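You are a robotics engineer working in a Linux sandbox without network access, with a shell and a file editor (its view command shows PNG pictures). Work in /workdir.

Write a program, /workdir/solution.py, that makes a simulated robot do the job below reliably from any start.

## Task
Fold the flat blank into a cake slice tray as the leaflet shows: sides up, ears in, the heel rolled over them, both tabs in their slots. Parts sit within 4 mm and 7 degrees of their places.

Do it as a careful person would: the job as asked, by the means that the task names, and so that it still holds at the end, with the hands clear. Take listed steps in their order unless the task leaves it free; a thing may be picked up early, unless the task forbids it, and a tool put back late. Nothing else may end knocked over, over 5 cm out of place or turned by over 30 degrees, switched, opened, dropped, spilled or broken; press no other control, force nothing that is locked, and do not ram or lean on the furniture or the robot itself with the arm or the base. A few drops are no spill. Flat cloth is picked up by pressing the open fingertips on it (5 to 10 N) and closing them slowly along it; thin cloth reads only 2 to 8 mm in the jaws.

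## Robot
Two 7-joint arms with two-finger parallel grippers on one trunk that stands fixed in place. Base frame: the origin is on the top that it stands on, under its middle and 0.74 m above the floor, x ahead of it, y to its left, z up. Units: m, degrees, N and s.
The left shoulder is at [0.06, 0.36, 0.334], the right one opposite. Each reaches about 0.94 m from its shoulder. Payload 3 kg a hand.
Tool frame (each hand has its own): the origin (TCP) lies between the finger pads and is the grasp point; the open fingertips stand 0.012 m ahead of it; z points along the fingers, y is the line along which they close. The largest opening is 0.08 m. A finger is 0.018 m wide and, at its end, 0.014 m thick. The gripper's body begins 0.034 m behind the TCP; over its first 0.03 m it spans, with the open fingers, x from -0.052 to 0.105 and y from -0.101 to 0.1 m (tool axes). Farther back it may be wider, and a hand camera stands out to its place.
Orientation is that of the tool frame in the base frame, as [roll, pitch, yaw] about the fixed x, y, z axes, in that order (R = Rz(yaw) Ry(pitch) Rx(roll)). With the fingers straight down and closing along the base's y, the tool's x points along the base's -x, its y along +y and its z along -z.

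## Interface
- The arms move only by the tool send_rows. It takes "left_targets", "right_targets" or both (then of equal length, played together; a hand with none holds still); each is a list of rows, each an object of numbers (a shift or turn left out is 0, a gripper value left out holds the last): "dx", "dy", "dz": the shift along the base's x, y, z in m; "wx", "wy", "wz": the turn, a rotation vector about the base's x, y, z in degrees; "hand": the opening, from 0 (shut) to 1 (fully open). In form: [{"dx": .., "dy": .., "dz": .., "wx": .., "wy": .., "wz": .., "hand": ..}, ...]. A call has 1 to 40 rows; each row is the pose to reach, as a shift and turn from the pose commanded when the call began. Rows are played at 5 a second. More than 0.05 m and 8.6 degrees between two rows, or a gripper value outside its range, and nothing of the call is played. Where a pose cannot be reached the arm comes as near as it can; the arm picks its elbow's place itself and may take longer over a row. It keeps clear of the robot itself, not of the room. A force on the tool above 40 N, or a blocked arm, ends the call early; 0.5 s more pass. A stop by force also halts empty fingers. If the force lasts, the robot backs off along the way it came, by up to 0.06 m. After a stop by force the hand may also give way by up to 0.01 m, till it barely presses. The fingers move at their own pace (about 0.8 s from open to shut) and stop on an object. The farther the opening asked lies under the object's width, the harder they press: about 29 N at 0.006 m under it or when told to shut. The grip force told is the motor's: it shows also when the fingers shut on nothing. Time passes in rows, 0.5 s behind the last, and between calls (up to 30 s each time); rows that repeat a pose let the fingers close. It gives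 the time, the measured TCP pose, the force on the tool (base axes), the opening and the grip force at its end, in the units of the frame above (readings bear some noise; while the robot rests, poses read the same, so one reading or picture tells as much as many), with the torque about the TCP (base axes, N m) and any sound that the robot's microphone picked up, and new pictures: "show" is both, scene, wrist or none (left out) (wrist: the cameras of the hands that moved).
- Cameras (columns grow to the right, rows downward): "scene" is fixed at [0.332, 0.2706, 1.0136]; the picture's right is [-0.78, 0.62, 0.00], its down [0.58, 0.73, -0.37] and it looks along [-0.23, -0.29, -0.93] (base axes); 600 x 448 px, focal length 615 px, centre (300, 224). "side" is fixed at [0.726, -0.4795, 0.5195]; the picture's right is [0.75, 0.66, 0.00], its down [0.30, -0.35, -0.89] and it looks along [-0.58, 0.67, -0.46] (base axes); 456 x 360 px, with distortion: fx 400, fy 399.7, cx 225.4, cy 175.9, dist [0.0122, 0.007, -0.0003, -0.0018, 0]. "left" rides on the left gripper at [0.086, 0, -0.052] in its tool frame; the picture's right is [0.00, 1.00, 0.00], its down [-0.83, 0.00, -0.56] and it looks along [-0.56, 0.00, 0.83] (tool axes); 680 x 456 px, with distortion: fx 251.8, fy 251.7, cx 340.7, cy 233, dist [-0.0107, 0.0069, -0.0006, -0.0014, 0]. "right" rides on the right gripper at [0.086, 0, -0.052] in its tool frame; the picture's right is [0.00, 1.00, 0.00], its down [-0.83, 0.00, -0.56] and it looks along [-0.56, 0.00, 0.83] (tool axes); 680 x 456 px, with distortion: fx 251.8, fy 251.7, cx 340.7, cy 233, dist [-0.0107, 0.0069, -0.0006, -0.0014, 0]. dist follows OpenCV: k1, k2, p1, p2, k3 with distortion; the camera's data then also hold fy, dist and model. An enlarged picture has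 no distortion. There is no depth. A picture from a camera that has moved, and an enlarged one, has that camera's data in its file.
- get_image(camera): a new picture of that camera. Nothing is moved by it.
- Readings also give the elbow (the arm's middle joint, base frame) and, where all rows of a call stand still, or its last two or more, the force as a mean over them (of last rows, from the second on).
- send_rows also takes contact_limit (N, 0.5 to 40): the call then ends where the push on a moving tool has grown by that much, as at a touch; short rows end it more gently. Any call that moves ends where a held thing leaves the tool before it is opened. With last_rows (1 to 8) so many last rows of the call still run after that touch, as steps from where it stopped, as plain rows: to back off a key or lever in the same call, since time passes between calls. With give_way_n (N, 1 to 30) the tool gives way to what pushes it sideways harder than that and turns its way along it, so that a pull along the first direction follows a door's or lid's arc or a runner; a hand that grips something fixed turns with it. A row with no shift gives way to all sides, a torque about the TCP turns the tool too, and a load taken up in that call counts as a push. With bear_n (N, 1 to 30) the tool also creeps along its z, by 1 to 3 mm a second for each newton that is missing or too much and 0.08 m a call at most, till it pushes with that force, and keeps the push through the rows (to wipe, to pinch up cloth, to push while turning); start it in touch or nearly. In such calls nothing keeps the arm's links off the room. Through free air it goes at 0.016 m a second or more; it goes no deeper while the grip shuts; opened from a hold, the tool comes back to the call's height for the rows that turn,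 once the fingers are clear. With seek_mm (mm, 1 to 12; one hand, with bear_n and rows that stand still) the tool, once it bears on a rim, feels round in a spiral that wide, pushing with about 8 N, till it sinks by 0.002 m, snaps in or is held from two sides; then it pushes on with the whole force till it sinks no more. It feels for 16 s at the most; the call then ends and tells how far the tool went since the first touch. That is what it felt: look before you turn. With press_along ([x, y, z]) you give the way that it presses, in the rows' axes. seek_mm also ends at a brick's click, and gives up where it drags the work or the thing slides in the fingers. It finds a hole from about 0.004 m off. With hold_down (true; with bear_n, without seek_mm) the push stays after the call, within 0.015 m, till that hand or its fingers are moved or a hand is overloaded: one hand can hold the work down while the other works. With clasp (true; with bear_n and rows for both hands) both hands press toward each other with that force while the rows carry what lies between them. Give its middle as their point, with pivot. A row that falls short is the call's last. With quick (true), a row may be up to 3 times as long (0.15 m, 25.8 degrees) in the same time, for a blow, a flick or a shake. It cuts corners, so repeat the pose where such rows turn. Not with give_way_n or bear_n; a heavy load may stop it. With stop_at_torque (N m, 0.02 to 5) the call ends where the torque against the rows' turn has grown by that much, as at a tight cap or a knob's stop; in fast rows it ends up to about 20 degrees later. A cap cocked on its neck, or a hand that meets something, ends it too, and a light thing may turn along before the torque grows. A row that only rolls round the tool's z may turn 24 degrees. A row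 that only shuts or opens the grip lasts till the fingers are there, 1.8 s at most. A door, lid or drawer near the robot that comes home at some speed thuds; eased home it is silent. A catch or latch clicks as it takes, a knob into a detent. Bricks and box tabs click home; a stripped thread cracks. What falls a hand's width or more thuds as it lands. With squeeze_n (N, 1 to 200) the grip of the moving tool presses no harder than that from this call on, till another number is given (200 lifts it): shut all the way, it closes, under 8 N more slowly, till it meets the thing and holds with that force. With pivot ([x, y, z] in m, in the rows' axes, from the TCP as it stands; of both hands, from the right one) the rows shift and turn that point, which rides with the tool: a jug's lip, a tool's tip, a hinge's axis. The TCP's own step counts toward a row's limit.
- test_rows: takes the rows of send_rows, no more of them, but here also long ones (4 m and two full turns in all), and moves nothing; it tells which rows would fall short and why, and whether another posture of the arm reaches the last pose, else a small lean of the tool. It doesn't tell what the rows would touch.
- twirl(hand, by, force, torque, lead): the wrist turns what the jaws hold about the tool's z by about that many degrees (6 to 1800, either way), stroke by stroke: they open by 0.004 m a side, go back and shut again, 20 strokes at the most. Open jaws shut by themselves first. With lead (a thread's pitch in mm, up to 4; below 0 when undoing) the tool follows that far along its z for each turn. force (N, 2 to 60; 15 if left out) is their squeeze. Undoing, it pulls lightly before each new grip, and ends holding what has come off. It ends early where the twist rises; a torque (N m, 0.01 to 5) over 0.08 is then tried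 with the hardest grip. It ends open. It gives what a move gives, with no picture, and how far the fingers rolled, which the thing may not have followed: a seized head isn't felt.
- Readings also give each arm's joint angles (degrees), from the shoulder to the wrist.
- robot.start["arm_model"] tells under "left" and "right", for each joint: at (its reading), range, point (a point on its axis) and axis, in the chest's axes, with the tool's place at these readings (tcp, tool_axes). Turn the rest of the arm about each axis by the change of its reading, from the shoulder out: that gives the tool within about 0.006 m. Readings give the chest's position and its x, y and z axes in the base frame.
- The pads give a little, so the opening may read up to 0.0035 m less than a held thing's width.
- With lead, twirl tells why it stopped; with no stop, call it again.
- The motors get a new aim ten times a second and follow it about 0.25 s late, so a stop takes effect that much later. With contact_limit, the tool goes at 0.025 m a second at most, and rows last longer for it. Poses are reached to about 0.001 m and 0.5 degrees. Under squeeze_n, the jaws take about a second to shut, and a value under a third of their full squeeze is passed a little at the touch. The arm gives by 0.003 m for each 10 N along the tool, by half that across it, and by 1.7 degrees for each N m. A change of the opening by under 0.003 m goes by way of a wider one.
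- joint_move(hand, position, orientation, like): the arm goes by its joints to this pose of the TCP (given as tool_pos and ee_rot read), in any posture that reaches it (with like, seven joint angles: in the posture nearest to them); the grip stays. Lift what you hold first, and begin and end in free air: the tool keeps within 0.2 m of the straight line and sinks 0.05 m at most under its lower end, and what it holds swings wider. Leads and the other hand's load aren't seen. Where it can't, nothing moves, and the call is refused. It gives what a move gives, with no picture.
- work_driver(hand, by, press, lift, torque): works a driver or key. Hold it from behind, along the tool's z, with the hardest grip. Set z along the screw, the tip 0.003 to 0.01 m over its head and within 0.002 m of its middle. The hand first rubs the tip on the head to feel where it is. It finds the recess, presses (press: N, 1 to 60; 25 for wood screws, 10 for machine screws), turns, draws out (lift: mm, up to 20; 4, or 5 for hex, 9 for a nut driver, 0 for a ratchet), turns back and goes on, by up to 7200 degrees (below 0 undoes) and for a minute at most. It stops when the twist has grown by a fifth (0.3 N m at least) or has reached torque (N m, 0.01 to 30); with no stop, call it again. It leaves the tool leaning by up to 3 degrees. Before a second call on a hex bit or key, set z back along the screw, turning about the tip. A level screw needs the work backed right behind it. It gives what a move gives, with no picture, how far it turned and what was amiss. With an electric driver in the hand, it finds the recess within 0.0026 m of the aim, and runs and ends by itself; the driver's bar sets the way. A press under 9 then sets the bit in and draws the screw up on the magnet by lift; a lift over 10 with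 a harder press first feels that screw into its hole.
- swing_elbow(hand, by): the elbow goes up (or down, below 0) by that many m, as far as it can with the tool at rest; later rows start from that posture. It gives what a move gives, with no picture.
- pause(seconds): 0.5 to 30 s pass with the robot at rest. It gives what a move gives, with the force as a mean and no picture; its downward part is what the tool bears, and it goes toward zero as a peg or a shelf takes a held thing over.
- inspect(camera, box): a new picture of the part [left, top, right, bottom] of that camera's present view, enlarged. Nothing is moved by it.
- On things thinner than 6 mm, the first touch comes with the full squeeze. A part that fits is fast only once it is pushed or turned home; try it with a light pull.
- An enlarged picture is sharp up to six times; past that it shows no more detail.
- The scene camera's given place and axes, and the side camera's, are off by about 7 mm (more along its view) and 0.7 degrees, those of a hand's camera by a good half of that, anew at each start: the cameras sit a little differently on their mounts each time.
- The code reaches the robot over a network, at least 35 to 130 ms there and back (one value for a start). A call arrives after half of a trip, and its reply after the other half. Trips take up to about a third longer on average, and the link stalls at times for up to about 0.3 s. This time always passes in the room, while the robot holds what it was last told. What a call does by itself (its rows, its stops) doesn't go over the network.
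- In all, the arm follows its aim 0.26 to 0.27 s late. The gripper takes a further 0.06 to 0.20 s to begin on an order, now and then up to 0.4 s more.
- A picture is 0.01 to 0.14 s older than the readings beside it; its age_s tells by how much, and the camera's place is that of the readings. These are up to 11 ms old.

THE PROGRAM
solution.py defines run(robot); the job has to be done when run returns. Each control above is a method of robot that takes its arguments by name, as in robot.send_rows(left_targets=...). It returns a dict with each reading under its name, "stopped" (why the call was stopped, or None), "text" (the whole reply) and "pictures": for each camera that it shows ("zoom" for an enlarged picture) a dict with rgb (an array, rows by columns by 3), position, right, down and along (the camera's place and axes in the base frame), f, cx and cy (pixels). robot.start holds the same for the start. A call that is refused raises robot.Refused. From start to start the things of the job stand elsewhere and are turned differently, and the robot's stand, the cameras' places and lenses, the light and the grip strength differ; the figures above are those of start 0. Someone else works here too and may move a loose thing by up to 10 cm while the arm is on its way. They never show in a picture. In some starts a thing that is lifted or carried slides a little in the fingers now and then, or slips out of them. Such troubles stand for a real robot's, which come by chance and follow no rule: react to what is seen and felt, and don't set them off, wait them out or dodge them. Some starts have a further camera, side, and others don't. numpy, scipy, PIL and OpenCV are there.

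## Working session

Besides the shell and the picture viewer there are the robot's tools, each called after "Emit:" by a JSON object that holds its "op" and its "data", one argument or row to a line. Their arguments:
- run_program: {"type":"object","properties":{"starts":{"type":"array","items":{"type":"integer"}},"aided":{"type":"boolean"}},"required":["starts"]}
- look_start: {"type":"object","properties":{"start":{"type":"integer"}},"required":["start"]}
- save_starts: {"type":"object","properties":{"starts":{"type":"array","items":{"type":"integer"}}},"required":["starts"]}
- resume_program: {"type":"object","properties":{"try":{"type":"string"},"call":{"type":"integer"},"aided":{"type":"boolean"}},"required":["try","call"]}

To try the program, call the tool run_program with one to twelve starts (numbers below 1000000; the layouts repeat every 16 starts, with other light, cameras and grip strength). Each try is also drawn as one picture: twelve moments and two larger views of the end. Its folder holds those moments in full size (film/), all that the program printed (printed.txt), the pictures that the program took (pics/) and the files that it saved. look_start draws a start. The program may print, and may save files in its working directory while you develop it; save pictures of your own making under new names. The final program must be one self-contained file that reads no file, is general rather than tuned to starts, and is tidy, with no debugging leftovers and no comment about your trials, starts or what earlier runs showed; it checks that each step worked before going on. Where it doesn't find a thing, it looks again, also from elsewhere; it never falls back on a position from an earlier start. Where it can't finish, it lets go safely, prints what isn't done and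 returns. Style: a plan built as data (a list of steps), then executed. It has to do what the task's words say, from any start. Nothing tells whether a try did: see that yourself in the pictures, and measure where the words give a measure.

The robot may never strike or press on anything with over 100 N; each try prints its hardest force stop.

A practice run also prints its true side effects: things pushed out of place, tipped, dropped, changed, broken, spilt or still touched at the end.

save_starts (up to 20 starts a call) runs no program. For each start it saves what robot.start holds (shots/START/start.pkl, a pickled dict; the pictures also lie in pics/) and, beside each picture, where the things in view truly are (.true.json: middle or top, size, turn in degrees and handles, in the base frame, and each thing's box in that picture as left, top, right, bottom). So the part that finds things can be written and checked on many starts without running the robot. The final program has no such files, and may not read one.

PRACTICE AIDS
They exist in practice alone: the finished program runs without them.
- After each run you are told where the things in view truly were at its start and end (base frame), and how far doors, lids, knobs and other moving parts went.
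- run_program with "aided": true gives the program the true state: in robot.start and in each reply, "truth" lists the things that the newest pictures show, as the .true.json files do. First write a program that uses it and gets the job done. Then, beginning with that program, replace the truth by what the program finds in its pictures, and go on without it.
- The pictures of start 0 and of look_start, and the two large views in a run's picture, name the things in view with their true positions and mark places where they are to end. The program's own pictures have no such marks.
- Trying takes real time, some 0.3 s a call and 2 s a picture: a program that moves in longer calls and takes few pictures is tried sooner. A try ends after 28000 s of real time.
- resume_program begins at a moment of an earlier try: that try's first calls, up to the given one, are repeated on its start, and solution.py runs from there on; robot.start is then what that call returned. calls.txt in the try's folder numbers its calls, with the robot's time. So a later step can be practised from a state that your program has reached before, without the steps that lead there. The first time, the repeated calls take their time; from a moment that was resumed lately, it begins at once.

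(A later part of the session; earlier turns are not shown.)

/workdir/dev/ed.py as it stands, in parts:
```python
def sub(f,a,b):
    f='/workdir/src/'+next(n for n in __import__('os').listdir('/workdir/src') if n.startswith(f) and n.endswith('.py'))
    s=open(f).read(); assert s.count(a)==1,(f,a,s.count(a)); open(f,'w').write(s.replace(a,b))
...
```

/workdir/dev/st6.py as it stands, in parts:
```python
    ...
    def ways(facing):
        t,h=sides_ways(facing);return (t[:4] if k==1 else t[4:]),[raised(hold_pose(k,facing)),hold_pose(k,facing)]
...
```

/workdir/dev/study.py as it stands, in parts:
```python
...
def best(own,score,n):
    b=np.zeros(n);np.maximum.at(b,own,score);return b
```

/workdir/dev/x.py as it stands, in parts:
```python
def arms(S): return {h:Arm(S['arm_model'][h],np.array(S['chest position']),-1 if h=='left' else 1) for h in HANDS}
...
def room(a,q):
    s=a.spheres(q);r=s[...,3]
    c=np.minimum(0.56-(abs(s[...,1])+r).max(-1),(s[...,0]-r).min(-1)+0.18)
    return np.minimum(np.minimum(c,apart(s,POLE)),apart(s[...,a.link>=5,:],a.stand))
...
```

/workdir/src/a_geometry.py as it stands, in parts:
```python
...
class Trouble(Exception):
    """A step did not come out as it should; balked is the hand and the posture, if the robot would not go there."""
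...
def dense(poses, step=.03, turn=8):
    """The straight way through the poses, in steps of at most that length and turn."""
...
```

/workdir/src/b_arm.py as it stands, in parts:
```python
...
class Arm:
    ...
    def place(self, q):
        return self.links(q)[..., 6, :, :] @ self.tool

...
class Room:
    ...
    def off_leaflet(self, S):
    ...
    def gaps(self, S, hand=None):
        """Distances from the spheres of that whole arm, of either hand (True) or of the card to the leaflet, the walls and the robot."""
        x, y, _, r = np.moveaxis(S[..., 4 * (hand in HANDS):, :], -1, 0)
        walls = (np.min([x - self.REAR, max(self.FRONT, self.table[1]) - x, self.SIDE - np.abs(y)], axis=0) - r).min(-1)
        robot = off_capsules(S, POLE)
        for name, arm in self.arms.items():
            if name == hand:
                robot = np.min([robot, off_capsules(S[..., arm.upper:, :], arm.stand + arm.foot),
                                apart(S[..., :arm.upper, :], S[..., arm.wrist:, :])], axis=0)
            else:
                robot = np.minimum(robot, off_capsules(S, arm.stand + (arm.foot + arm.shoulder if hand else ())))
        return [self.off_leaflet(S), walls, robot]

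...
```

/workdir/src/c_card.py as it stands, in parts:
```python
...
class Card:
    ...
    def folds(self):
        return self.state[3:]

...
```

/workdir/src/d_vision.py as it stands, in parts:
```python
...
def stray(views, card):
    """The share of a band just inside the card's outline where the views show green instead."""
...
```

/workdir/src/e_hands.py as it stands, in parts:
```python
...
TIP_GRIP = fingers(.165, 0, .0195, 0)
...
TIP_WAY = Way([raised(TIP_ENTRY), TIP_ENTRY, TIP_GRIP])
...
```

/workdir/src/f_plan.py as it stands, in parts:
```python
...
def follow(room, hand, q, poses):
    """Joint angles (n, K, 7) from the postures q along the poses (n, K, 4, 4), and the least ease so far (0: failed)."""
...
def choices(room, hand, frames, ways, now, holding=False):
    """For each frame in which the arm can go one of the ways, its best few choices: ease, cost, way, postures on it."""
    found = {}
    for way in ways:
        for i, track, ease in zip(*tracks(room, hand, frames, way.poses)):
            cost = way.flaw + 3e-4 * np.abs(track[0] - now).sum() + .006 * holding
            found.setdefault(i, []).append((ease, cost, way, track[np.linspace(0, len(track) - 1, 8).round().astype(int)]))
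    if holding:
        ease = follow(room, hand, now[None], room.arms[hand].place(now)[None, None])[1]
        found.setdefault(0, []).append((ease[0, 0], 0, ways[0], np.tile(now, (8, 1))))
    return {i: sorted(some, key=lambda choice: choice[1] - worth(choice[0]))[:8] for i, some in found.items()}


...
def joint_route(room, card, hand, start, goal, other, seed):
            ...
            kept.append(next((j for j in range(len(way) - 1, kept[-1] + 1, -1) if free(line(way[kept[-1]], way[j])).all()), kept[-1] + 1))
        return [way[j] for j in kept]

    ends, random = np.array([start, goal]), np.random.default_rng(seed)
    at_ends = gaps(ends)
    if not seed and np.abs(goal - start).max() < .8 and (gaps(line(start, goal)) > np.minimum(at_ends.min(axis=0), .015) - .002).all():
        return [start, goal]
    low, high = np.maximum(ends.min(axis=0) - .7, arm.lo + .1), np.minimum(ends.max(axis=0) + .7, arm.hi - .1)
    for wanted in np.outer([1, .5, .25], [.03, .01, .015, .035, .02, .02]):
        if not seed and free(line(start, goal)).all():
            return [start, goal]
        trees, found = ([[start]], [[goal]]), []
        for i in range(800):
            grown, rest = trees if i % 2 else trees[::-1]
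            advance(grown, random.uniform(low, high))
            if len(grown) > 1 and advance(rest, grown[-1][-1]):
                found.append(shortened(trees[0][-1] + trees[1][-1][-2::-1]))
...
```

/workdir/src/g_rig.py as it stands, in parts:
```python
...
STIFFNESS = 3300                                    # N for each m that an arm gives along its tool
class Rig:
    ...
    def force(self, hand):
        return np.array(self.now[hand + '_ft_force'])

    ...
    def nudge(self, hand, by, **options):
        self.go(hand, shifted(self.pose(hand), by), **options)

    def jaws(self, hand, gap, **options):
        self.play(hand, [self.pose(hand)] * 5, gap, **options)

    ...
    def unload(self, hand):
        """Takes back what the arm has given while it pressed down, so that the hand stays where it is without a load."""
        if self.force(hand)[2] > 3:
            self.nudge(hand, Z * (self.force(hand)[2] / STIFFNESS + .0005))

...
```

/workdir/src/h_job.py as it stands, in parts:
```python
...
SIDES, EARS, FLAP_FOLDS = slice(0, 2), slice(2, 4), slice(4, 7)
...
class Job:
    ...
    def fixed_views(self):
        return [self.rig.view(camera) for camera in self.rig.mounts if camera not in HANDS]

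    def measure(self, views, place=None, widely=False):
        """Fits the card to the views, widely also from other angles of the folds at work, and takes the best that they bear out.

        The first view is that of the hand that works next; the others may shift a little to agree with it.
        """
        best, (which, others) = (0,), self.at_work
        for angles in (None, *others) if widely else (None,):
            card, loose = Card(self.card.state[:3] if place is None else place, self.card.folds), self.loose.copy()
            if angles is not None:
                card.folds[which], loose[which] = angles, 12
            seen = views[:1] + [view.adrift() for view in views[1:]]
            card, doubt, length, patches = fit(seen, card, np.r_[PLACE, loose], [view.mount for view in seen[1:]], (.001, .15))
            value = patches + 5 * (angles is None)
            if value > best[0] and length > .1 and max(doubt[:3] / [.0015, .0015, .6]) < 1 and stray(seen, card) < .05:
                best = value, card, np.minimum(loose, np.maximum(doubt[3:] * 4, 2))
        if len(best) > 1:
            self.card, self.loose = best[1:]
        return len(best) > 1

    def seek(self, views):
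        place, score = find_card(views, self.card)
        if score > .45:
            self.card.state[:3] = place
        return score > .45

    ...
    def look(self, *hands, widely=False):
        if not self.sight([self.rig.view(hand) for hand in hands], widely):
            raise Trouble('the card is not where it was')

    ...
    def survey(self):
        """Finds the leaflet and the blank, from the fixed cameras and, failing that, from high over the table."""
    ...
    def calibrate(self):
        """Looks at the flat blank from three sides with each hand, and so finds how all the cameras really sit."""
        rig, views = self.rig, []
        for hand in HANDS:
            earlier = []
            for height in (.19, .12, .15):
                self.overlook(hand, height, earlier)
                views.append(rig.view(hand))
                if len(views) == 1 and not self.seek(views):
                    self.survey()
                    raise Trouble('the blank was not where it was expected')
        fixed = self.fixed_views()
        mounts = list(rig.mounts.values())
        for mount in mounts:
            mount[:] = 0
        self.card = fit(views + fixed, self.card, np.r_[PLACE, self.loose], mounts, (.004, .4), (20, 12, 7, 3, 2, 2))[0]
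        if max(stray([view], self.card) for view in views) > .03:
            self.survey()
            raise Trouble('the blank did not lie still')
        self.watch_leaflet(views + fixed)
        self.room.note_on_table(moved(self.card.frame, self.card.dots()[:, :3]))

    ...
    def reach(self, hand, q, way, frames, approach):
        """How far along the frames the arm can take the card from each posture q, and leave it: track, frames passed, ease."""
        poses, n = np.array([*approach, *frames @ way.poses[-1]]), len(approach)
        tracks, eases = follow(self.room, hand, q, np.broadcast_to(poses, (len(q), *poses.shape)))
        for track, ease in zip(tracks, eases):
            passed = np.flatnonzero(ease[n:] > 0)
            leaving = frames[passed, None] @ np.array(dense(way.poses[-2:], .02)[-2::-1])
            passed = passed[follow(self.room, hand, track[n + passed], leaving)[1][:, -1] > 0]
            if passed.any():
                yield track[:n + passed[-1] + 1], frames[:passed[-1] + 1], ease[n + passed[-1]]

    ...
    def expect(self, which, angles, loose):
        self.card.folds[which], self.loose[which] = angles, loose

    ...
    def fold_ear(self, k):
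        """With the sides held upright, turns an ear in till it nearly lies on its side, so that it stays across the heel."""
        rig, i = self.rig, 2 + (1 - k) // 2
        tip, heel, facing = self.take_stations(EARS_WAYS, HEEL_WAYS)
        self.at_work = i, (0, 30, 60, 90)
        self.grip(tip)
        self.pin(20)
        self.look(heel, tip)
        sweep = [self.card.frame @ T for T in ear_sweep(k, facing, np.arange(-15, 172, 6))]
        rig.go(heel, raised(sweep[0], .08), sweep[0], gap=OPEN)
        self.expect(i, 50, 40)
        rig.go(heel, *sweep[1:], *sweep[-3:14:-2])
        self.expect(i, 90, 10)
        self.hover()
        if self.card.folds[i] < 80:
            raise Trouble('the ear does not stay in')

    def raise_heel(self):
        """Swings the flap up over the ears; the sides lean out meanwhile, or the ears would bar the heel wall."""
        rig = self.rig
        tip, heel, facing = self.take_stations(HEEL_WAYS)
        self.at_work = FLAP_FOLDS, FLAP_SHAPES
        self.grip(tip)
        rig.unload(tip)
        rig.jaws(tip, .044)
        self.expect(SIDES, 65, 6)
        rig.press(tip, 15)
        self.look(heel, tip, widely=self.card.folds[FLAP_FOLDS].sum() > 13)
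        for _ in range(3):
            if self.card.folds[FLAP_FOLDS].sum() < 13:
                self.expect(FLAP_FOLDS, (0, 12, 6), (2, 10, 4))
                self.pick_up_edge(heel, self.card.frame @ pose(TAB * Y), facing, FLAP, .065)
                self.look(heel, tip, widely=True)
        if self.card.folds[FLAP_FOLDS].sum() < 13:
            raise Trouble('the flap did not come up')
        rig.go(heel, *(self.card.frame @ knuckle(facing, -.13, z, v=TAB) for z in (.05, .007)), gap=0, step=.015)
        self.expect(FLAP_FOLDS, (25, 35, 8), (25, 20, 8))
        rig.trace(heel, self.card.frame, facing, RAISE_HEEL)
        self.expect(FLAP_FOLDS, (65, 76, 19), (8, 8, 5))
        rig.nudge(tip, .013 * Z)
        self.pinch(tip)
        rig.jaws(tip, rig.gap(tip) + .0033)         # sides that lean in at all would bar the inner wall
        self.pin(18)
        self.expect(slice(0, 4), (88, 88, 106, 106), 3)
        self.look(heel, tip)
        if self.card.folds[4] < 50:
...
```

```bash
cd /workdir; cat dev/ed.py dev/dbg.py dev/l.sh dev/c.sh dev/build.sh dev/w.py
```

```text
def sub(f,a,b):
    f='/workdir/src/'+next(n for n in __import__('os').listdir('/workdir/src') if n.startswith(f) and n.endswith('.py'))
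    s=open(f).read(); assert s.count(a)==1,(f,a,s.count(a)); open(f,'w').write(s.replace(a,b))
def cut(f,a,b,new):
    f='/workdir/src/'+next(n for n in __import__('os').listdir('/workdir/src') if n.startswith(f) and n.endswith('.py'))
    s=open(f).read(); i=s.index(a); j=s.index(b,i+1) if b else len(s); open(f,'w').write(s[:i]+new+s[j:])


# ---- dev
import time as _t
np.set_printoptions(precision=3, suppress=True, linewidth=200)
_S = dict(n=0, truth={}, t0=_t.time(), job=None, verbose=1)
_print = print
def print(*a):
    with open('log.txt', 'a') as f: _print(*a, file=f)
    if not str(a[0]).startswith(('[', '  ', '==')): _print(f"[{_S['n']}]", *a)
_call = Rig.call
def _short(n): return ''.join(w[0] for w in n[17:].split()).upper()
def _dcall(self, control, **a):
    try: r = _call(self, control, **a)
    except Trouble as t:
        print('REFUSED', t, {h: np.degrees(self.joints(h)).round().astype(int).tolist() for h in HANDS}, a.get('hand'), np.round(a.get('like', 0)).tolist(), np.round(a.get('position', 0), 3)); raise
    _S['n'] += 1
    for t in r.get('truth') or []: _S['truth'][t['name']] = t
    if control == 'get_image' and _S.get('ang') and _true(): print('   true', np.nan_to_num(_true()[1], nan=-99).round(1))
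    hand = a.get('hand') or next((h for h in HANDS if h + '_targets' in a), None)
    if hand and (_S['verbose'] or r['stopped']):
        B = _S['job'].card.frame; M = np.linalg.inv(B) @ self.pose(hand); p = (M[:3, 3] + TIP * M[:3, 2]) * 1000; F = B[:3, :3].T @ self.force(hand)
        s = f"  [{_S['n']}] {control[:4]} {hand[0]} n{len(a.get(hand + '_targets', []))}{' bear' if 'bear_n' in a else ''} p {p[0]:.1f} {p[1]:.1f} {p[2]:.1f} F {F[0]:.1f} {F[1]:.1f} {F[2]:.1f} g {self.gap(hand) * 1000:.1f}/{self.now[hand + '_grip_force']:.0f}"
        if control == 'joint_move': s += f" q {np.degrees(self.joints(hand)).round().astype(int).tolist()} dq {np.abs(np.degrees(self.joints(hand)) - a['like']).max():.0f}"
        extra = [l for l in r['text'].split('\n') if l.strip() and not l.startswith(('left_', 'right_', 'time', 'chest', 'right joints', 'left joints', 'head pan', 'stops so far', 'stopped in'))]
        print(s + (f" STOP {r['stopped']}" if r['stopped'] else '') + (f' TEXT {extra}' if extra else ''))
    return r
Rig.call = _dcall
def _true():
    T = _S['truth']; t = T.get('cake slice blank')
    if not t: return None
    B = flat(*t['centre'][:2], t['yaw'] + 90) @ pose([-.0875, 0, 0])
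    return B, np.array([T.get('cake slice blank ' + f, {}).get('now', np.nan) for f in FOLDS]), t['tilt']
_fit = fit
def fit(views, card, doubt, *a, **k):
    c, left, ag, cells = _fit(views, card, doubt, *a, **k); tr = _true()
    s = f"[{_S['n']}] fit {c.state[0]:.4f} {c.state[1]:.4f} {c.state[2]:.1f} moved {(np.linalg.inv(card.frame) @ c.frame)[:2, 3] * 1000} {c.state[2] - card.state[2]:.1f} folds {c.folds.round().astype(int)} agree {ag:.2f} {cells} stray {stray(views, c):.2f} doubt {left[0] * 1000:.1f} {left[1] * 1000:.1f} {left[2]:.1f}"
    if tr:
        E = np.linalg.inv(tr[0] @ pose([.0875, 0, 0])) @ c.frame @ pose([.0875, 0, 0]); s += f" | err {E[0, 3] * 1000:.1f} {E[1, 3] * 1000:.1f} {yaw_of(E):.1f} true {np.nan_to_num(tr[1], nan=-99).round().astype(int)}" + (f' tilt {tr[2]}' if tr[2] else '')
    print(s.replace('  ', ' ').replace('  ', ' '))
    if len(a) > 2: print('   mounts', {n: (m * [1000, 1000, 1000, 1, 1, 1]).round(2).tolist() for n, m in _S['job'].rig.mounts.items()})
    return c, left, ag, cells
_WAYS = {'L': SIDE_WAYS[1], 'R': SIDE_WAYS[-1], 'ears': EARS_WAYS, 'heel': HEEL_WAYS}
def _wn(ways): return next(k for k, w in _WAYS.items() if w is ways)
_best = best_setup
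def best_setup(room, card, ways, following, frames, *a):
    s = _best(room, card, ways, following, frames, *a)
    print(f"[{_S['n']}] setup {_wn(ways)} of {len(frames)}:", s and f"ease {s.ease * 1000:.0f} merit {s.merit * 1000:.0f} {s.frame[:2, 3]} {yaw_of(s.frame):.0f} tip {s.tip} {s.facing} way {ways[1].index(s.way)} " + str([np.degrees(q).round().astype(int).tolist() for q in s.postures.values()]), f"t {_t.time() - _S['t0']:.0f}")
    return s
_leaf = find_leaflet
def find_leaflet(views):
    T, s = _leaf(views); print(f"[{_S['n']}] leaflet {T[:2, 3]} {yaw_of(T):.0f} score {s:.2f}"); return T, s
_fc = find_card
def find_card(views, card, *a):
    p, s = _fc(views, card, *a); print(f"[{_S['n']}] find_card {p} score {s:.2f}"); return p, s
_leg = Job.leg
def _dleg(self, frames, ways):
    r = _leg(self, frames, ways)
    if not r: print("  no leg"); return r
    print(f"[{_S['n']}] leg {r[0]} way {ways.index(r[1])}/{len(ways)} steps {len(r[3])}/{len(frames)} to {r[3][-1][:2, 3]} {yaw_of(r[3][-1]):.0f} q {np.degrees(r[2][0]).round().astype(int).tolist()}"); return r
Job.leg = _dleg
_init = Job.__init__
def _dinit(self, robot):
    _S['job'] = self; _init(self, robot)
Job.__init__ = _dinit
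_rec = Job.recover
def _drec(self, t):
    try: return _rec(self, t)
    except Trouble: raise
    except Exception:
        import traceback; print('CRASH', traceback.format_exc()); raise
Job.recover = _drec

import pickle as _p, base64 as _b
def _wrap(i, name, step):
    def f(job, *a):
        print(f"== [{_S['n']}] {name} t {_t.time() - _S['t0']:.0f}"); _S['ang'] = i >= 7
        su = job.setup and dict(vars(job.setup), ways=_wn(job.setup.ways), way=job.setup.ways[1].index(job.setup.way))
        st = dict(at=i, n=_S['n'], state=job.card.state, loose=job.loose, gripping=job.gripping, setup=su, leaflet=job.room.leaflet, table=job.room.table,
                  mounts=job.rig.mounts, clicks=job.rig.clicks, at_work=job.at_work, now={k: v for k, v in job.rig.now.items() if k not in ('pictures', 'truth', 'text')})
        open(f"state_{_S['n']:03d}.txt", 'w').write(_b.b64encode(_p.dumps(st)).decode())
        try: return step(job, *a)
        except Trouble: raise
        except Exception:
            import traceback; print('CRASH', traceback.format_exc()); raise
    return f
PLAN = [(n, _wrap(i, n, s), a, b) for i, (n, s, a, b) in enumerate(PLAN)]
def _resume(robot, code):
    st = _p.loads(_b.b64decode(code))
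    class R:
        start = dict(st['now'], pictures=dict.fromkeys(st['mounts']))
        def __getattr__(self, k): return getattr(robot, k)
    job = Job(R()); job.card.state[:] = st['state']; job.loose = st['loose']; job.gripping = st['gripping']; job.room.leaflet = st['leaflet']; job.room.table = st['table']; job.rig.mounts = st['mounts']; job.rig.clicks = st['clicks']; job.at_work = st.get('at_work', job.at_work)
    if st['setup']:
        job.setup = Setup.__new__(Setup); w = _WAYS[st['setup']['ways']]; vars(job.setup).update(st['setup'], ways=w, way=w[1][st['setup']['way']])
    _S['n'] = st['n']; return job, st['at']
def where(job, tag='', cam=None):
    job.rig.view(cam or 'scene'); B, f, tilt = _true(); E = np.linalg.inv(job.card.frame) @ B
    print(f'where {tag}: heel', (E[:2, 3] * 1000).round(1), 'tip', ((E @ [.175, 0, 0, 1])[:2] * 1000 - [175, 0]).round(1), f'yaw {yaw_of(E):.0f}', np.nan_to_num(f, nan=-99).round(), 'tilt', tilt)
#!/bin/bash
# l.sh RUN: the log without the moves
grep -v "^  \[\|^   true\|^   mounts" /workdir/runs/$1*/log.txt | grep -v " fit " | cut -c1-${2:-170}
c () 
{ 
    grep -v "^   true" runs/$1/log.txt | awk -v a=$2 -v b=$3 '{match($0,/\[[0-9]+\]/); n=substr($0,RSTART+1,RLENGTH-2)+0; if(n>=a&&n<=b)print}' | cut -c1-${4:-175}
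}
cd /workdir; c "$@"
#!/bin/bash
cd /workdir; cat src/[a-h]_*.py "$@" > solution.py; python3 -m py_compile solution.py
import os
os.environ['OMP_NUM_THREADS']=os.environ['OPENBLAS_NUM_THREADS']='1'
import glob,pickle,base64,time,json,sys
for _f in sorted(glob.glob('/workdir/src/[a-h]_*.py')): exec(open(_f).read())
np.set_printoptions(precision=3,suppress=True,linewidth=200)
def state(run,n):
    return pickle.loads(base64.b64decode(open(f'/workdir/runs/{run}/state_{n:03d}.txt').read()))
def restore(run,n):
    st=state(run,n)
    class R: start=dict(st['now'],pictures=dict.fromkeys(st['mounts']))
    job=Job(R());job.card.state[:]=st['state'];job.room.leaflet=st['leaflet'];job.room.table=st['table'];job.gripping=st['gripping'];job.loose=st['loose'];job.rig.mounts=st['mounts'];return job,st
D=lambda q:np.degrees(q).round().astype(int).tolist()
def start(n): return pickle.load(open(f'/workdir/shots/{n}/start.pkl','rb'))
BEHIND={0:(-.11,-.03,174,.36),8:(-.07,0.01,180,.41),10:(-.10,.05,176,.355),15:(-.065,.04,179,.36)}
REAR={2:-.155,5:-.105,14:-.12,9:-.08}
def truth(n):
    th=json.load(open(f'/workdir/shots/{n}/pics/000_scene.true.json'))['things']
    t=th[0];B=flat(*t['centre'][:2],t['yaw']+90)@pose([-.0875,0,0])
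    if n in BEHIND: x,y,a,e=BEHIND[n];return B,flat(x,y,a)
    t=[t for t in th if t['name']=='leaflet'][0]
    return B,flat(*t['centre'][:2],t['yaw']+90)@pose([-.0965,0,0])
def world(n):
    class R: start=globals()['start'](n)
    job=Job(R());B,L=truth(n);job.card.put(B);job.room.leaflet=L;half,depth=Room.LEAFLET[:2]
    job.room.note_on_table(moved(L,np.array([[depth,half,0],[depth,-half,0]])));job.room.note_on_table(moved(B,job.card.dots()[:,:3]));return job
```

```bash
cd /workdir; ls runs | tail -8; dev/c.sh 068_start9 150 260 200 | awk '!/ fit /||!s[$1]++' | head -170
```

```text
066_start7
066_start8
067_start3
067_start7
068_start10
068_start2
068_start3
068_start9
  [150] send l n1 p -60.0 -0.6 3.4 F 1.9 2.8 7.4 g 80.0/0
  [151] send l n1 p -60.1 -0.6 3.4 F 2.6 2.9 10.4 g 80.0/0
  [152] send l n39 p 78.1 17.6 3.5 F -3.1 0.8 9.4 g 80.0/0
  [153] send l n1 p -58.6 -0.5 3.8 F -1.1 -0.4 0.9 g 79.9/0
  [154] send l n4 p -59.1 0.0 88.8 F -0.5 -0.2 -0.2 g 80.0/0
[155] fit 0.3461 0.0910 59.7 moved [-0.839 -1.72 ] -0.4 folds [57 58 0 0 0 0 0] agree 0.49 71 stray 0.00 doubt 0.2 0.3 0.2 | err 0.4 2.3 0.7 true [56 57 0 0 0 1 0]
[155] setup ears of 1: ease 18 merit 11 [0.346 0.091] 60 tip left 90 way 0 [[-15, 5, 27, 156, -6, 20, -102], [65, 13, -7, 142, 4, 25, 85]] t 698
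  [156] join l n0 p 159.7 15.6 95.6 F -0.2 -0.0 0.7 g 80.0/0 q [-14, 0, 34, 159, -19, 24, -115] dq 1
  [157] join l n0 p 200.2 0.1 89.9 F -0.2 0.1 0.8 g 80.0/0 q [-17, 5, 30, 156, -6, 20, -102] dq 2
  [158] join r n0 p -301.8 -279.8 414.3 F -0.8 -0.1 0.6 g 80.0/0 q [7, -32, 0, 135, 0, 78, 11] dq 1
  [159] join r n0 p -212.8 -257.9 340.2 F 0.5 -0.7 0.3 g 80.0/0 q [19, -21, -1, 137, 0, 66, 29] dq 0
  [160] join r n0 p -60.1 -0.1 90.0 F -0.2 -0.6 0.3 g 80.0/0 q [63, 13, -5, 142, 3, 25, 86] dq 2
[162] fit 0.3457 0.0913 59.6 moved [0.095 0.46 ] -0.1 folds [55 57 0 0 0 0 0] agree 1.23 117 stray 0.00 doubt 0.2 0.3 0.1 | err 0.5 2.6 0.6 true [56 57 0 0 0 1 0]
  [163] send l n4 p 199.3 -0.4 19.1 F 0.6 0.2 0.5 g 80.0/0
  [164] send l n5 p 165.1 0.8 20.0 F 0.2 0.3 -0.5 g 80.0/0
  [165] send l n5 p 165.7 0.7 19.8 F 0.1 -0.8 -0.3 g 15.7/9
  [166] send l n1 p 165.6 0.6 19.6 F 0.3 2.3 10.3 g 15.7/9
  [167] send l n1 p 166.3 0.1 18.0 F -0.2 -0.6 9.2 g 15.2/9
  [168] send l n1 p 166.6 -0.1 16.1 F 3.0 2.4 12.7 g 15.1/9
  [169] send l n1 p 166.6 -0.2 14.8 F 3.1 1.6 13.0 g 15.3/9
  [170] send l n1 p 166.0 -1.0 14.1 F 1.7 1.2 17.4 g 14.7/9
  [171] send l n1 p 166.0 -1.3 14.1 F 0.2 3.2 20.7 g 14.8/9
[173] fit 0.3463 0.0908 60.7 moved [-0.207 -0.715] 1.1 folds [91 90 0 0 0 0 0] agree 0.49 60 stray 0.00 doubt 0.3 0.3 0.1 | err 0.9 2.7 0.7 true [91 91 0 0 0 1 0]
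  [174] send r n6 p -64.0 81.9 42.3 F 0.5 0.2 -0.6 g 80.0/0
  [175] send r n39 p -74.9 37.4 41.0 F 0.0 -0.2 0.0 g 80.0/0
  [176] send r n2 p -74.1 37.5 91.1 F -0.5 0.4 -0.3 g 80.0/0
  [177] send r n2 p -61.1 -0.0 89.1 F -0.3 -0.2 0.4 g 80.0/0
[179] fit 0.3471 0.0900 60.8 moved [-0.319 -1.146] 0.1 folds [91 90 90 0 0 0 0] agree 0.40 54 stray 0.00 doubt 0.3 0.4 0.2 | err 0.1 2.6 0.8 true [91 91 87 0 0 1 0]
== [179] turn the right ear in t 760
[181] fit 0.3468 0.0897 60.6 moved [-0.396 0.068] -0.2 folds [91 90 90 0 0 0 0] agree 0.40 55 stray 0.01 doubt 0.3 0.4 0.2 | err -0.3 2.4 0.6 true [91 91 87 0 0 1 0]
  [182] send r n6 p -66.4 -81.8 42.3 F -0.2 -0.2 0.1 g 80.0/0
  [183] send r n39 p -72.2 -37.3 42.3 F -0.2 -0.2 -0.2 g 80.0/0
  [184] send r n2 p -72.3 -38.1 88.3 F 0.4 -0.3 0.1 g 80.0/0
  [185] send r n2 p -59.9 1.8 90.4 F 0.3 0.4 0.0 g 80.0/0
[187] fit 0.3423 0.0914 59.3 moved [-0.643 4.797] -1.4 folds [91 90 90 90 0 0 0] agree 0.31 49 stray 0.00 doubt 0.3 0.3 0.1 | err -0.2 3.4 1.3 true [91 91 87 88 0 1 0]
  [188] send l n1 p 167.4 -2.0 14.6 F 1.2 -0.8 0.9 g 14.5/10
  [189] send l n5 p 167.4 -1.7 14.6 F -0.3 0.2 -0.8 g 79.9/0
  [190] send l n1 p 167.3 -1.8 18.9 F 0.6 -0.0 -0.4 g 79.9/0
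  [191] send l n2 p 201.7 -2.4 18.6 F 0.7 -0.2 0.3 g 79.9/0
  [192] send l n3 p 201.0 -2.9 90.9 F 0.9 0.4 0.0 g 79.9/0
[194] leaflet [ 0.397 -0.083] -5 score 0.73
[196] fit 0.3391 0.0886 58.8 moved [-3.987 1.17 ] -0.5 folds [59 57 86 83 0 0 0] agree 0.92 94 stray 0.00 doubt 0.6 0.5 0.2 | err -0.5 1.4 0.8 true [58 59 87 88 0 1 0]
== [196] turn the right ear in t 807
[196] setup ears of 1: ease 20 merit 12 [0.339 0.089] 59 tip left 90 way 0 [[-14, 4, 27, 157, -6, 19, -102], [66, 12, -7, 144, 4, 24, 87]] t 807
[196] setup ears of 30133: ease 20 merit 12 [0.339 0.089] 59 tip left 90 way 0 [[-14, 4, 27, 157, -6, 19, -102], [66, 12, -7, 144, 4, 24, 87]] t 824
  [197] join l n0 p 200.3 -0.5 90.8 F -0.2 0.9 0.2 g 79.9/0 q [-17, 4, 30, 157, -7, 20, -102] dq 3
  [198] join r n0 p -59.7 -0.0 90.1 F 0.1 0.3 -0.5 g 80.0/0 q [62, 12, -4, 143, 2, 24, 87] dq 3
[200] fit 0.3388 0.0894 58.8 moved [0.558 0.583] -0.0 folds [59 57 88 88 0 0 0] agree 0.97 105 stray 0.00 doubt 0.2 0.4 0.2 | err 0.0 2.3 0.8 true [58 59 87 88 0 1 0]
  [201] send l n4 p 200.3 1.3 19.0 F -0.1 1.1 0.5 g 79.9/0
  [202] send l n5 p 164.3 -0.9 18.9 F 0.7 -0.3 -0.3 g 79.9/0
  [203] send l n5 p 164.4 -0.8 19.2 F 0.5 0.2 0.4 g 17.5/8
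  [204] send l n1 p 164.4 -1.1 19.0 F 0.0 2.1 8.7 g 17.5/9
  [205] send l n1 p 165.1 -1.7 17.4 F 1.2 -0.7 11.2 g 17.3/9
  [206] send l n1 p 165.4 -1.9 16.4 F 3.7 1.1 11.4 g 17.0/9
  [207] send l n1 p 165.5 -2.5 14.3 F 3.2 2.5 15.2 g 16.7/9
  [208] send l n1 p 165.1 -2.5 14.3 F 1.2 -0.6 17.5 g 16.8/10
  [209] send l n1 p 165.0 -2.5 14.3 F 1.1 0.4 16.5 g 16.8/10
  [210] send l n1 p 165.0 -2.5 14.2 F 1.1 0.8 20.0 g 16.8/9
[212] fit 0.3383 0.0896 59.0 moved [-0.018 0.577] 0.1 folds [90 90 88 88 0 0 0] agree 0.32 48 stray 0.00 doubt 0.3 0.4 0.2 | err -0.8 2.5 1.0 true [92 90 87 88 0 1 0]
  [213] send r n6 p -65.4 -82.3 42.3 F 0.4 0.6 -0.3 g 80.0/0
  [214] send r n39 p -72.3 -36.6 42.6 F 0.8 -0.1 -0.3 g 80.0/0
  [215] send r n2 p -73.8 -37.0 90.2 F 0.0 0.7 -0.4 g 80.0/0
  [216] send r n2 p -59.5 0.5 88.8 F 0.2 -0.3 -0.5 g 80.0/0
[218] fit 0.3391 0.0893 59.5 moved [ 0.125 -0.92 ] 0.5 folds [91 90 88 90 0 0 0] agree 0.36 49 stray 0.00 doubt 0.3 0.4 0.2 | err 0.2 2.9 0.5 true [91 90 87 88 0 1 0]
== [218] raise the heel wall t 895
[218] setup heel of 1: ease 20 merit 10 [0.339 0.089] 59 tip left 90 way 0 [[3, 20, 10, 154, -28, 7, -80], [67, 2, -9, 147, 1, 31, 88]] t 895
  [219] join r n0 p -80.1 0.1 140.3 F 0.2 0.0 0.3 g 80.0/0 q [64, 2, -6, 147, 0, 31, 88] dq 3
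[221] fit 0.3389 0.0899 59.6 moved [0.395 0.543] 0.1 folds [91 89 88 90 0 0 0] agree 0.60 59 stray 0.00 doubt 0.3 0.3 0.1 | err 0.0 4.5 0.6 true [91 90 87 88 0 1 0]
  [222] send l n1 p 163.6 -4.1 14.5 F 0.1 -1.3 4.4 g 16.8/9
  [223] send l n5 p 163.2 -3.3 14.2 F -0.4 -0.1 3.7 g 43.7/0
  [224] send l n1 p 163.6 -4.1 14.1 F -0.3 0.3 8.4 g 43.8/0
  [225] send l n1 p 163.7 -4.4 14.0 F 1.0 -0.1 11.1 g 43.8/0
  [226] send l n1 p 163.9 -4.6 14.0 F 1.5 0.1 14.4 g 43.7/0
[228] fit 0.3368 0.0909 58.4 moved [-0.137 2.275] -1.2 folds [70 73 87 90 0 0 0] agree 0.70 72 stray 0.06 doubt 0.2 0.5 0.2 | err 0.5 1.9 0.4 true [70 90 87 88 0 1 0]
  [229] send r n4 p -144.6 12.9 76.0 F -0.3 0.5 -0.3 g 0.0/24
  [230] send r n3 p -141.9 11.9 7.1 F -1.3 -0.5 0.4 g 0.0/25
  [231] send r n3 p -142.8 11.7 1.8 F 0.6 0.5 0.4 g 0.0/25
  [232] send r n1 p -142.8 11.5 0.8 F 0.3 0.2 0.1 g 0.0/25
  [233] send r n6 bear p -138.4 10.8 0.4 F -4.6 0.1 0.2 g 0.0/24
  [234] send r n22 bear p -132.9 11.3 29.1 F -2.4 -0.3 1.3 g 0.0/25
  [235] send r n22 bear p -111.2 10.8 53.5 F -3.2 1.1 1.5 g 0.0/25
  [236] send r n4 p -122.1 9.9 57.3 F 1.1 -0.4 -0.3 g 0.0/24
  [237] send r n4 p -145.2 13.0 50.8 F 0.4 0.3 0.4 g 0.0/25
[239] fit 0.3384 0.0918 58.1 moved [ 1.718 -1.981] -1.0 folds [68 86 88 90 1 11 6] agree 0.51 71 stray 0.00 doubt 0.4 0.4 0.2 | err 1.6 1.5 0.1 true [68 91 87 88 0 11 6]
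  [240] send r n4 p -145.3 11.5 6.7 F 0.0 0.1 0.2 g 0.0/24
  [241] send r n40 p -49.1 0.1 76.8 F -0.3 -0.7 0.1 g 13.9/0
  [242] send r n23 p -11.2 0.8 57.5 F -0.0 -0.1 -1.2 g 70.1/0
  [243] send l n1 p 161.9 -0.2 21.5 F -0.3 -0.9 -0.2 g 43.8/1
  [244] send l n5 p 161.9 -0.1 21.5 F -0.6 0.2 0.5 g 17.9/9
  [245] send l n5 p 161.9 -0.1 21.5 F -0.8 -0.4 1.1 g 21.6/1
  [246] send l n1 p 162.2 0.0 19.2 F -0.3 0.4 0.5 g 21.6/1
  [247] send l n1 p 161.8 -0.2 16.3 F -0.2 -0.5 0.6 g 21.6/1
  [248] send l n1 p 162.8 -0.1 14.5 F 0.3 1.0 5.6 g 21.5/0
  [249] send l n1 p 162.8 -0.5 14.3 F -0.1 1.3 15.9 g 21.5/0
  [250] send l n1 p 162.7 -0.6 14.2 F 0.9 0.4 15.7 g 21.5/0
  [251] send l n1 p 162.6 -0.6 14.2 F 0.1 0.9 15.1 g 21.5/1
  [252] send l n1 p 162.6 -1.1 14.1 F 0.3 1.7 18.0 g 21.5/1
[254] fit 0.3375 0.0923 58.3 moved [-0.102 1.007] 0.1 folds [ 86 86 106 106 64 76 19] agree 0.42 53 stray 0.04 doubt 0.7 0.6 0.2 | err 0.7 2.1 0.3 true [87 88 87 88 0 34 10]
== [254] roll the heel over the ears t 997
  [255] send r n1 p -9.8 0.1 56.2 F -0.5 1.1 -0.2 g 70.1/0
  [256] send r n21 p 5.5 -0.1 31.8 F 0.2 -0.3 -0.3 g 15.8/0
== [256] press the tabs into their slots t 1007
  [257] send r n1 p 3.5 -0.7 32.7 F 0.4 -0.7 0.3 g 15.8/0
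  [258] send r n12 p 0.8 1.0 34.0 F 0.1 0.9 -0.2 g 0.0/10
  [259] send r n5 p 0.6 0.4 140.2 F -0.0 -0.4 0.7 g 0.0/10
  [260] send l n1 p 162.8 -2.2 14.4 F -0.8 0.2 5.1 g 21.4/0
```

```bash
cd /workdir; cat > /tmp/e1.py <<'EOF'
exec(open('/workdir/dev/ed.py').read())
sub('b', "to the leaflet, the walls and the robot.", "to the leaflet, each wall and the robot.")
sub('b', "walls = (np.min([x - self.REAR, max(self.FRONT, self.table[1]) - x, self.SIDE - np.abs(y)], axis=0) - r).min(-1)",
         "walls = [(gap - r).min(-1) for gap in (x - self.REAR, max(self.FRONT, self.table[1]) - x, self.SIDE - y, self.SIDE + y)]")
sub('b', "return [self.off_leaflet(S), walls, robot]", "return [self.off_leaflet(S), *walls, robot]")
sub('f', "[.03, .01, .015, .035, .02, .02]", "[.03, .01, .01, .01, .01, .015, .035, .02, .02]")
sub('h', """                if len(views) == 1 and not self.seek(views):
                    self.survey()
                    raise Trouble('the blank was not where it was expected')
        fixed = self.fixed_views()
""", """                if len(views) == 1:
                    self.seek(views)
        self.seek(views)
        fixed = self.fixed_views()
""")
sub('h', "np.array(dense(way.poses[-2:], .02)[-2::-1])", "np.array(dense(way.poses, .02)[-2::-1])")
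sub('f', """        ease = follow(room, hand, now[None], room.arms[hand].place(now)[None, None])[1]
        found.setdefault(0, []).append((ease[0, 0], 0, ways[0], np.tile(now, (8, 1))))""",
"""        leaving = room.arms[hand].place(now) @ np.linalg.inv(TIP_GRIP) @ np.array(dense(TIP_WAY.poses[::-1], .05))
        ease = follow(room, hand, now[None], leaving[None])[1]
        found.setdefault(0, []).append((ease[0, -1], 0, ways[0], np.tile(now, (8, 1))))""")
sub('h', """        rig.jaws(tip, .044)
        self.expect(SIDES, 65, 6)
""", """        rig.jaws(tip, .044)
        rig.nudge(tip, .003 * Z)                    # the least friction on their top edges would keep the sides upright
        self.expect(SIDES, 68, 10)
""")
sub('h', """            raise Trouble('the flap did not come up')
""", """            raise Trouble('the flap did not come up')
        if self.card.folds[SIDES].max() > 80:
            raise Trouble('the sides do not lean out')
""")
sub('h', """        self.look(heel, tip)
        if self.card.folds[4] < 50:""", """        self.look(heel, tip, widely=True)
        if self.card.folds[4] < 50:""")
sub('h', """            value = patches + 5 * (angles is None)
            if value > best[0] and length > .1 and max(doubt[:3] / [.0015, .0015, .6]) < 1 and stray(seen, card) < .05:
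""", """            astray = stray(seen, card)
            value = patches * (1 - 10 * astray) + 5 * (angles is None)
            if value > best[0] and length > .1 and max(doubt[:3] / [.0015, .0015, .6]) < 1 and astray < .05:
""")
sub('g', """        if self.force(hand)[2] > 3:
            self.nudge(hand, Z * (self.force(hand)[2] / STIFFNESS + .0005))""",
"""        for _ in range(2):
            if self.force(hand)[2] > 2.5:
                self.nudge(hand, Z * (self.force(hand)[2] / STIFFNESS + .0005))""")
EOF
python3 /tmp/e1.py && cat dev/twice.py dev/once.py && dev/build.sh dev/dbg.py dev/twice.py && cat dev/sim.py | head -70
```

```text
ATTEMPTS = 2
ATTEMPTS = 1
exec(open('/workdir/dev/w.py').read())
rng=np.random.default_rng(int(os.environ.get('SEED',0)))
def fake(job):
    rig=job.rig
    def setq(h,q):
        rig.now[h+'_joint angles']=np.degrees(q);T=rig.arms[h].place(q)
        rig.now[h+'_tool_pos']=T[:3,3];rig.now[h+'_ee_rot']=Rotation.from_matrix(T[:3,:3]).as_euler('xyz',degrees=True)
    def go(h,*poses,**k):
        q=rig.joints(h)[None]
        for T in dense([rig.pose(h),*poses],.02)[1:]: q=rig.arms[h].solve(q,T,10)[0]
        setq(h,q[0])
    def travel(room,card,h,q):
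        rig.lift(h)
        if ROUTE: joint_route(room,card,h,rig.joints(h),q,rig.joints(OTHER[h]),0)
        setq(h,q)
    rig.play=lambda h,p,*a,**k:go(h,*p);rig.go=go;rig.travel=travel;rig.unload=lambda h:None;rig.press=lambda *a:None;rig.jaws=lambda *a,**k:None;rig.gap=lambda h:.017
    job.look=lambda *a,**k:None
    drag=job.drag
    def d(hand,way,frames):
        A=job.card.frame;drag(hand,way,frames);B=job.card.frame
        turn=(yaw_of(B)-yaw_of(A)+180)%360-180;p=(B@way.poses[-1])[:3,3]
        job.card.put(about(p,Z,-turn*rng.uniform(.15,.4)+rng.normal())@shifted(B,np.r_[rng.normal(size=2)*.001,0]))
    job.drag=d
    leg=job.leg
    def l(frames,ways):
        r=leg(frames,ways)
        job.log.append('x' if not r else f"{r[0][0]}{ways.index(r[1])}:{len(r[3])}/{len(frames)}")
        return r
    job.leg=l;job.log=[]
    return go
ROUTE=int(os.environ.get('ROUTE',0))
def sim(n,upto=4):
    job=world(n);go=fake(job)
    job.card.state[:3]+=rng.normal(size=3)*[.001,.001,.5]
    for h in HANDS: job.park(h)
    for name,ways,foll,folds in (('L',SIDE_WAYS[1],SIDE_WAYS[-1],[57,0,0,0]),('R',SIDE_WAYS[-1],None,[57,57,0,0]),('ears',EARS_WAYS,HEEL_WAYS,[90,90,88,88]),('heel',HEEL_WAYS,None,[90]*4))[:upto]:
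        t=time.time();job.log=[]
        try: job.take_stations(ways,foll)
        except Trouble as e: print(n,name,'TROUBLE',e,job.card.state[:3],' '.join(job.log));return
        s=job.setup
        print(n,name,f'ease {s.ease*1000:.0f} merit {s.merit*1000:.0f}',job.card.state[:3],s.tip,s.facing,'|',' '.join(job.log),f't {time.time()-t:.0f}',flush=True)
        if name=='ears': job.grip(s.tip)
        job.card.folds[:4]=folds
if __name__=='__main__':
    for n in sys.argv[1:]: sim(int(n))
```

```bash
cd /workdir; timeout 400 python3 dev/sim.py 3 2>&1 | tail -5
```

```text
3 L ease 20 merit 13 [  0.269  -0.229 111.594] left -90 | l8:13/13 l8:2/2 t 69
3 R ease 20 merit 15 [  0.269  -0.229 111.594] left -90 |  t 0
3 ears ease 11 merit 2 [ 0.225 -0.086 60.005] left -90 | l0:13/13 t 46
3 heel ease 11 merit -2 [ 0.325  0.05  99.99 ] left 90 | r0:8/8 t 57
```

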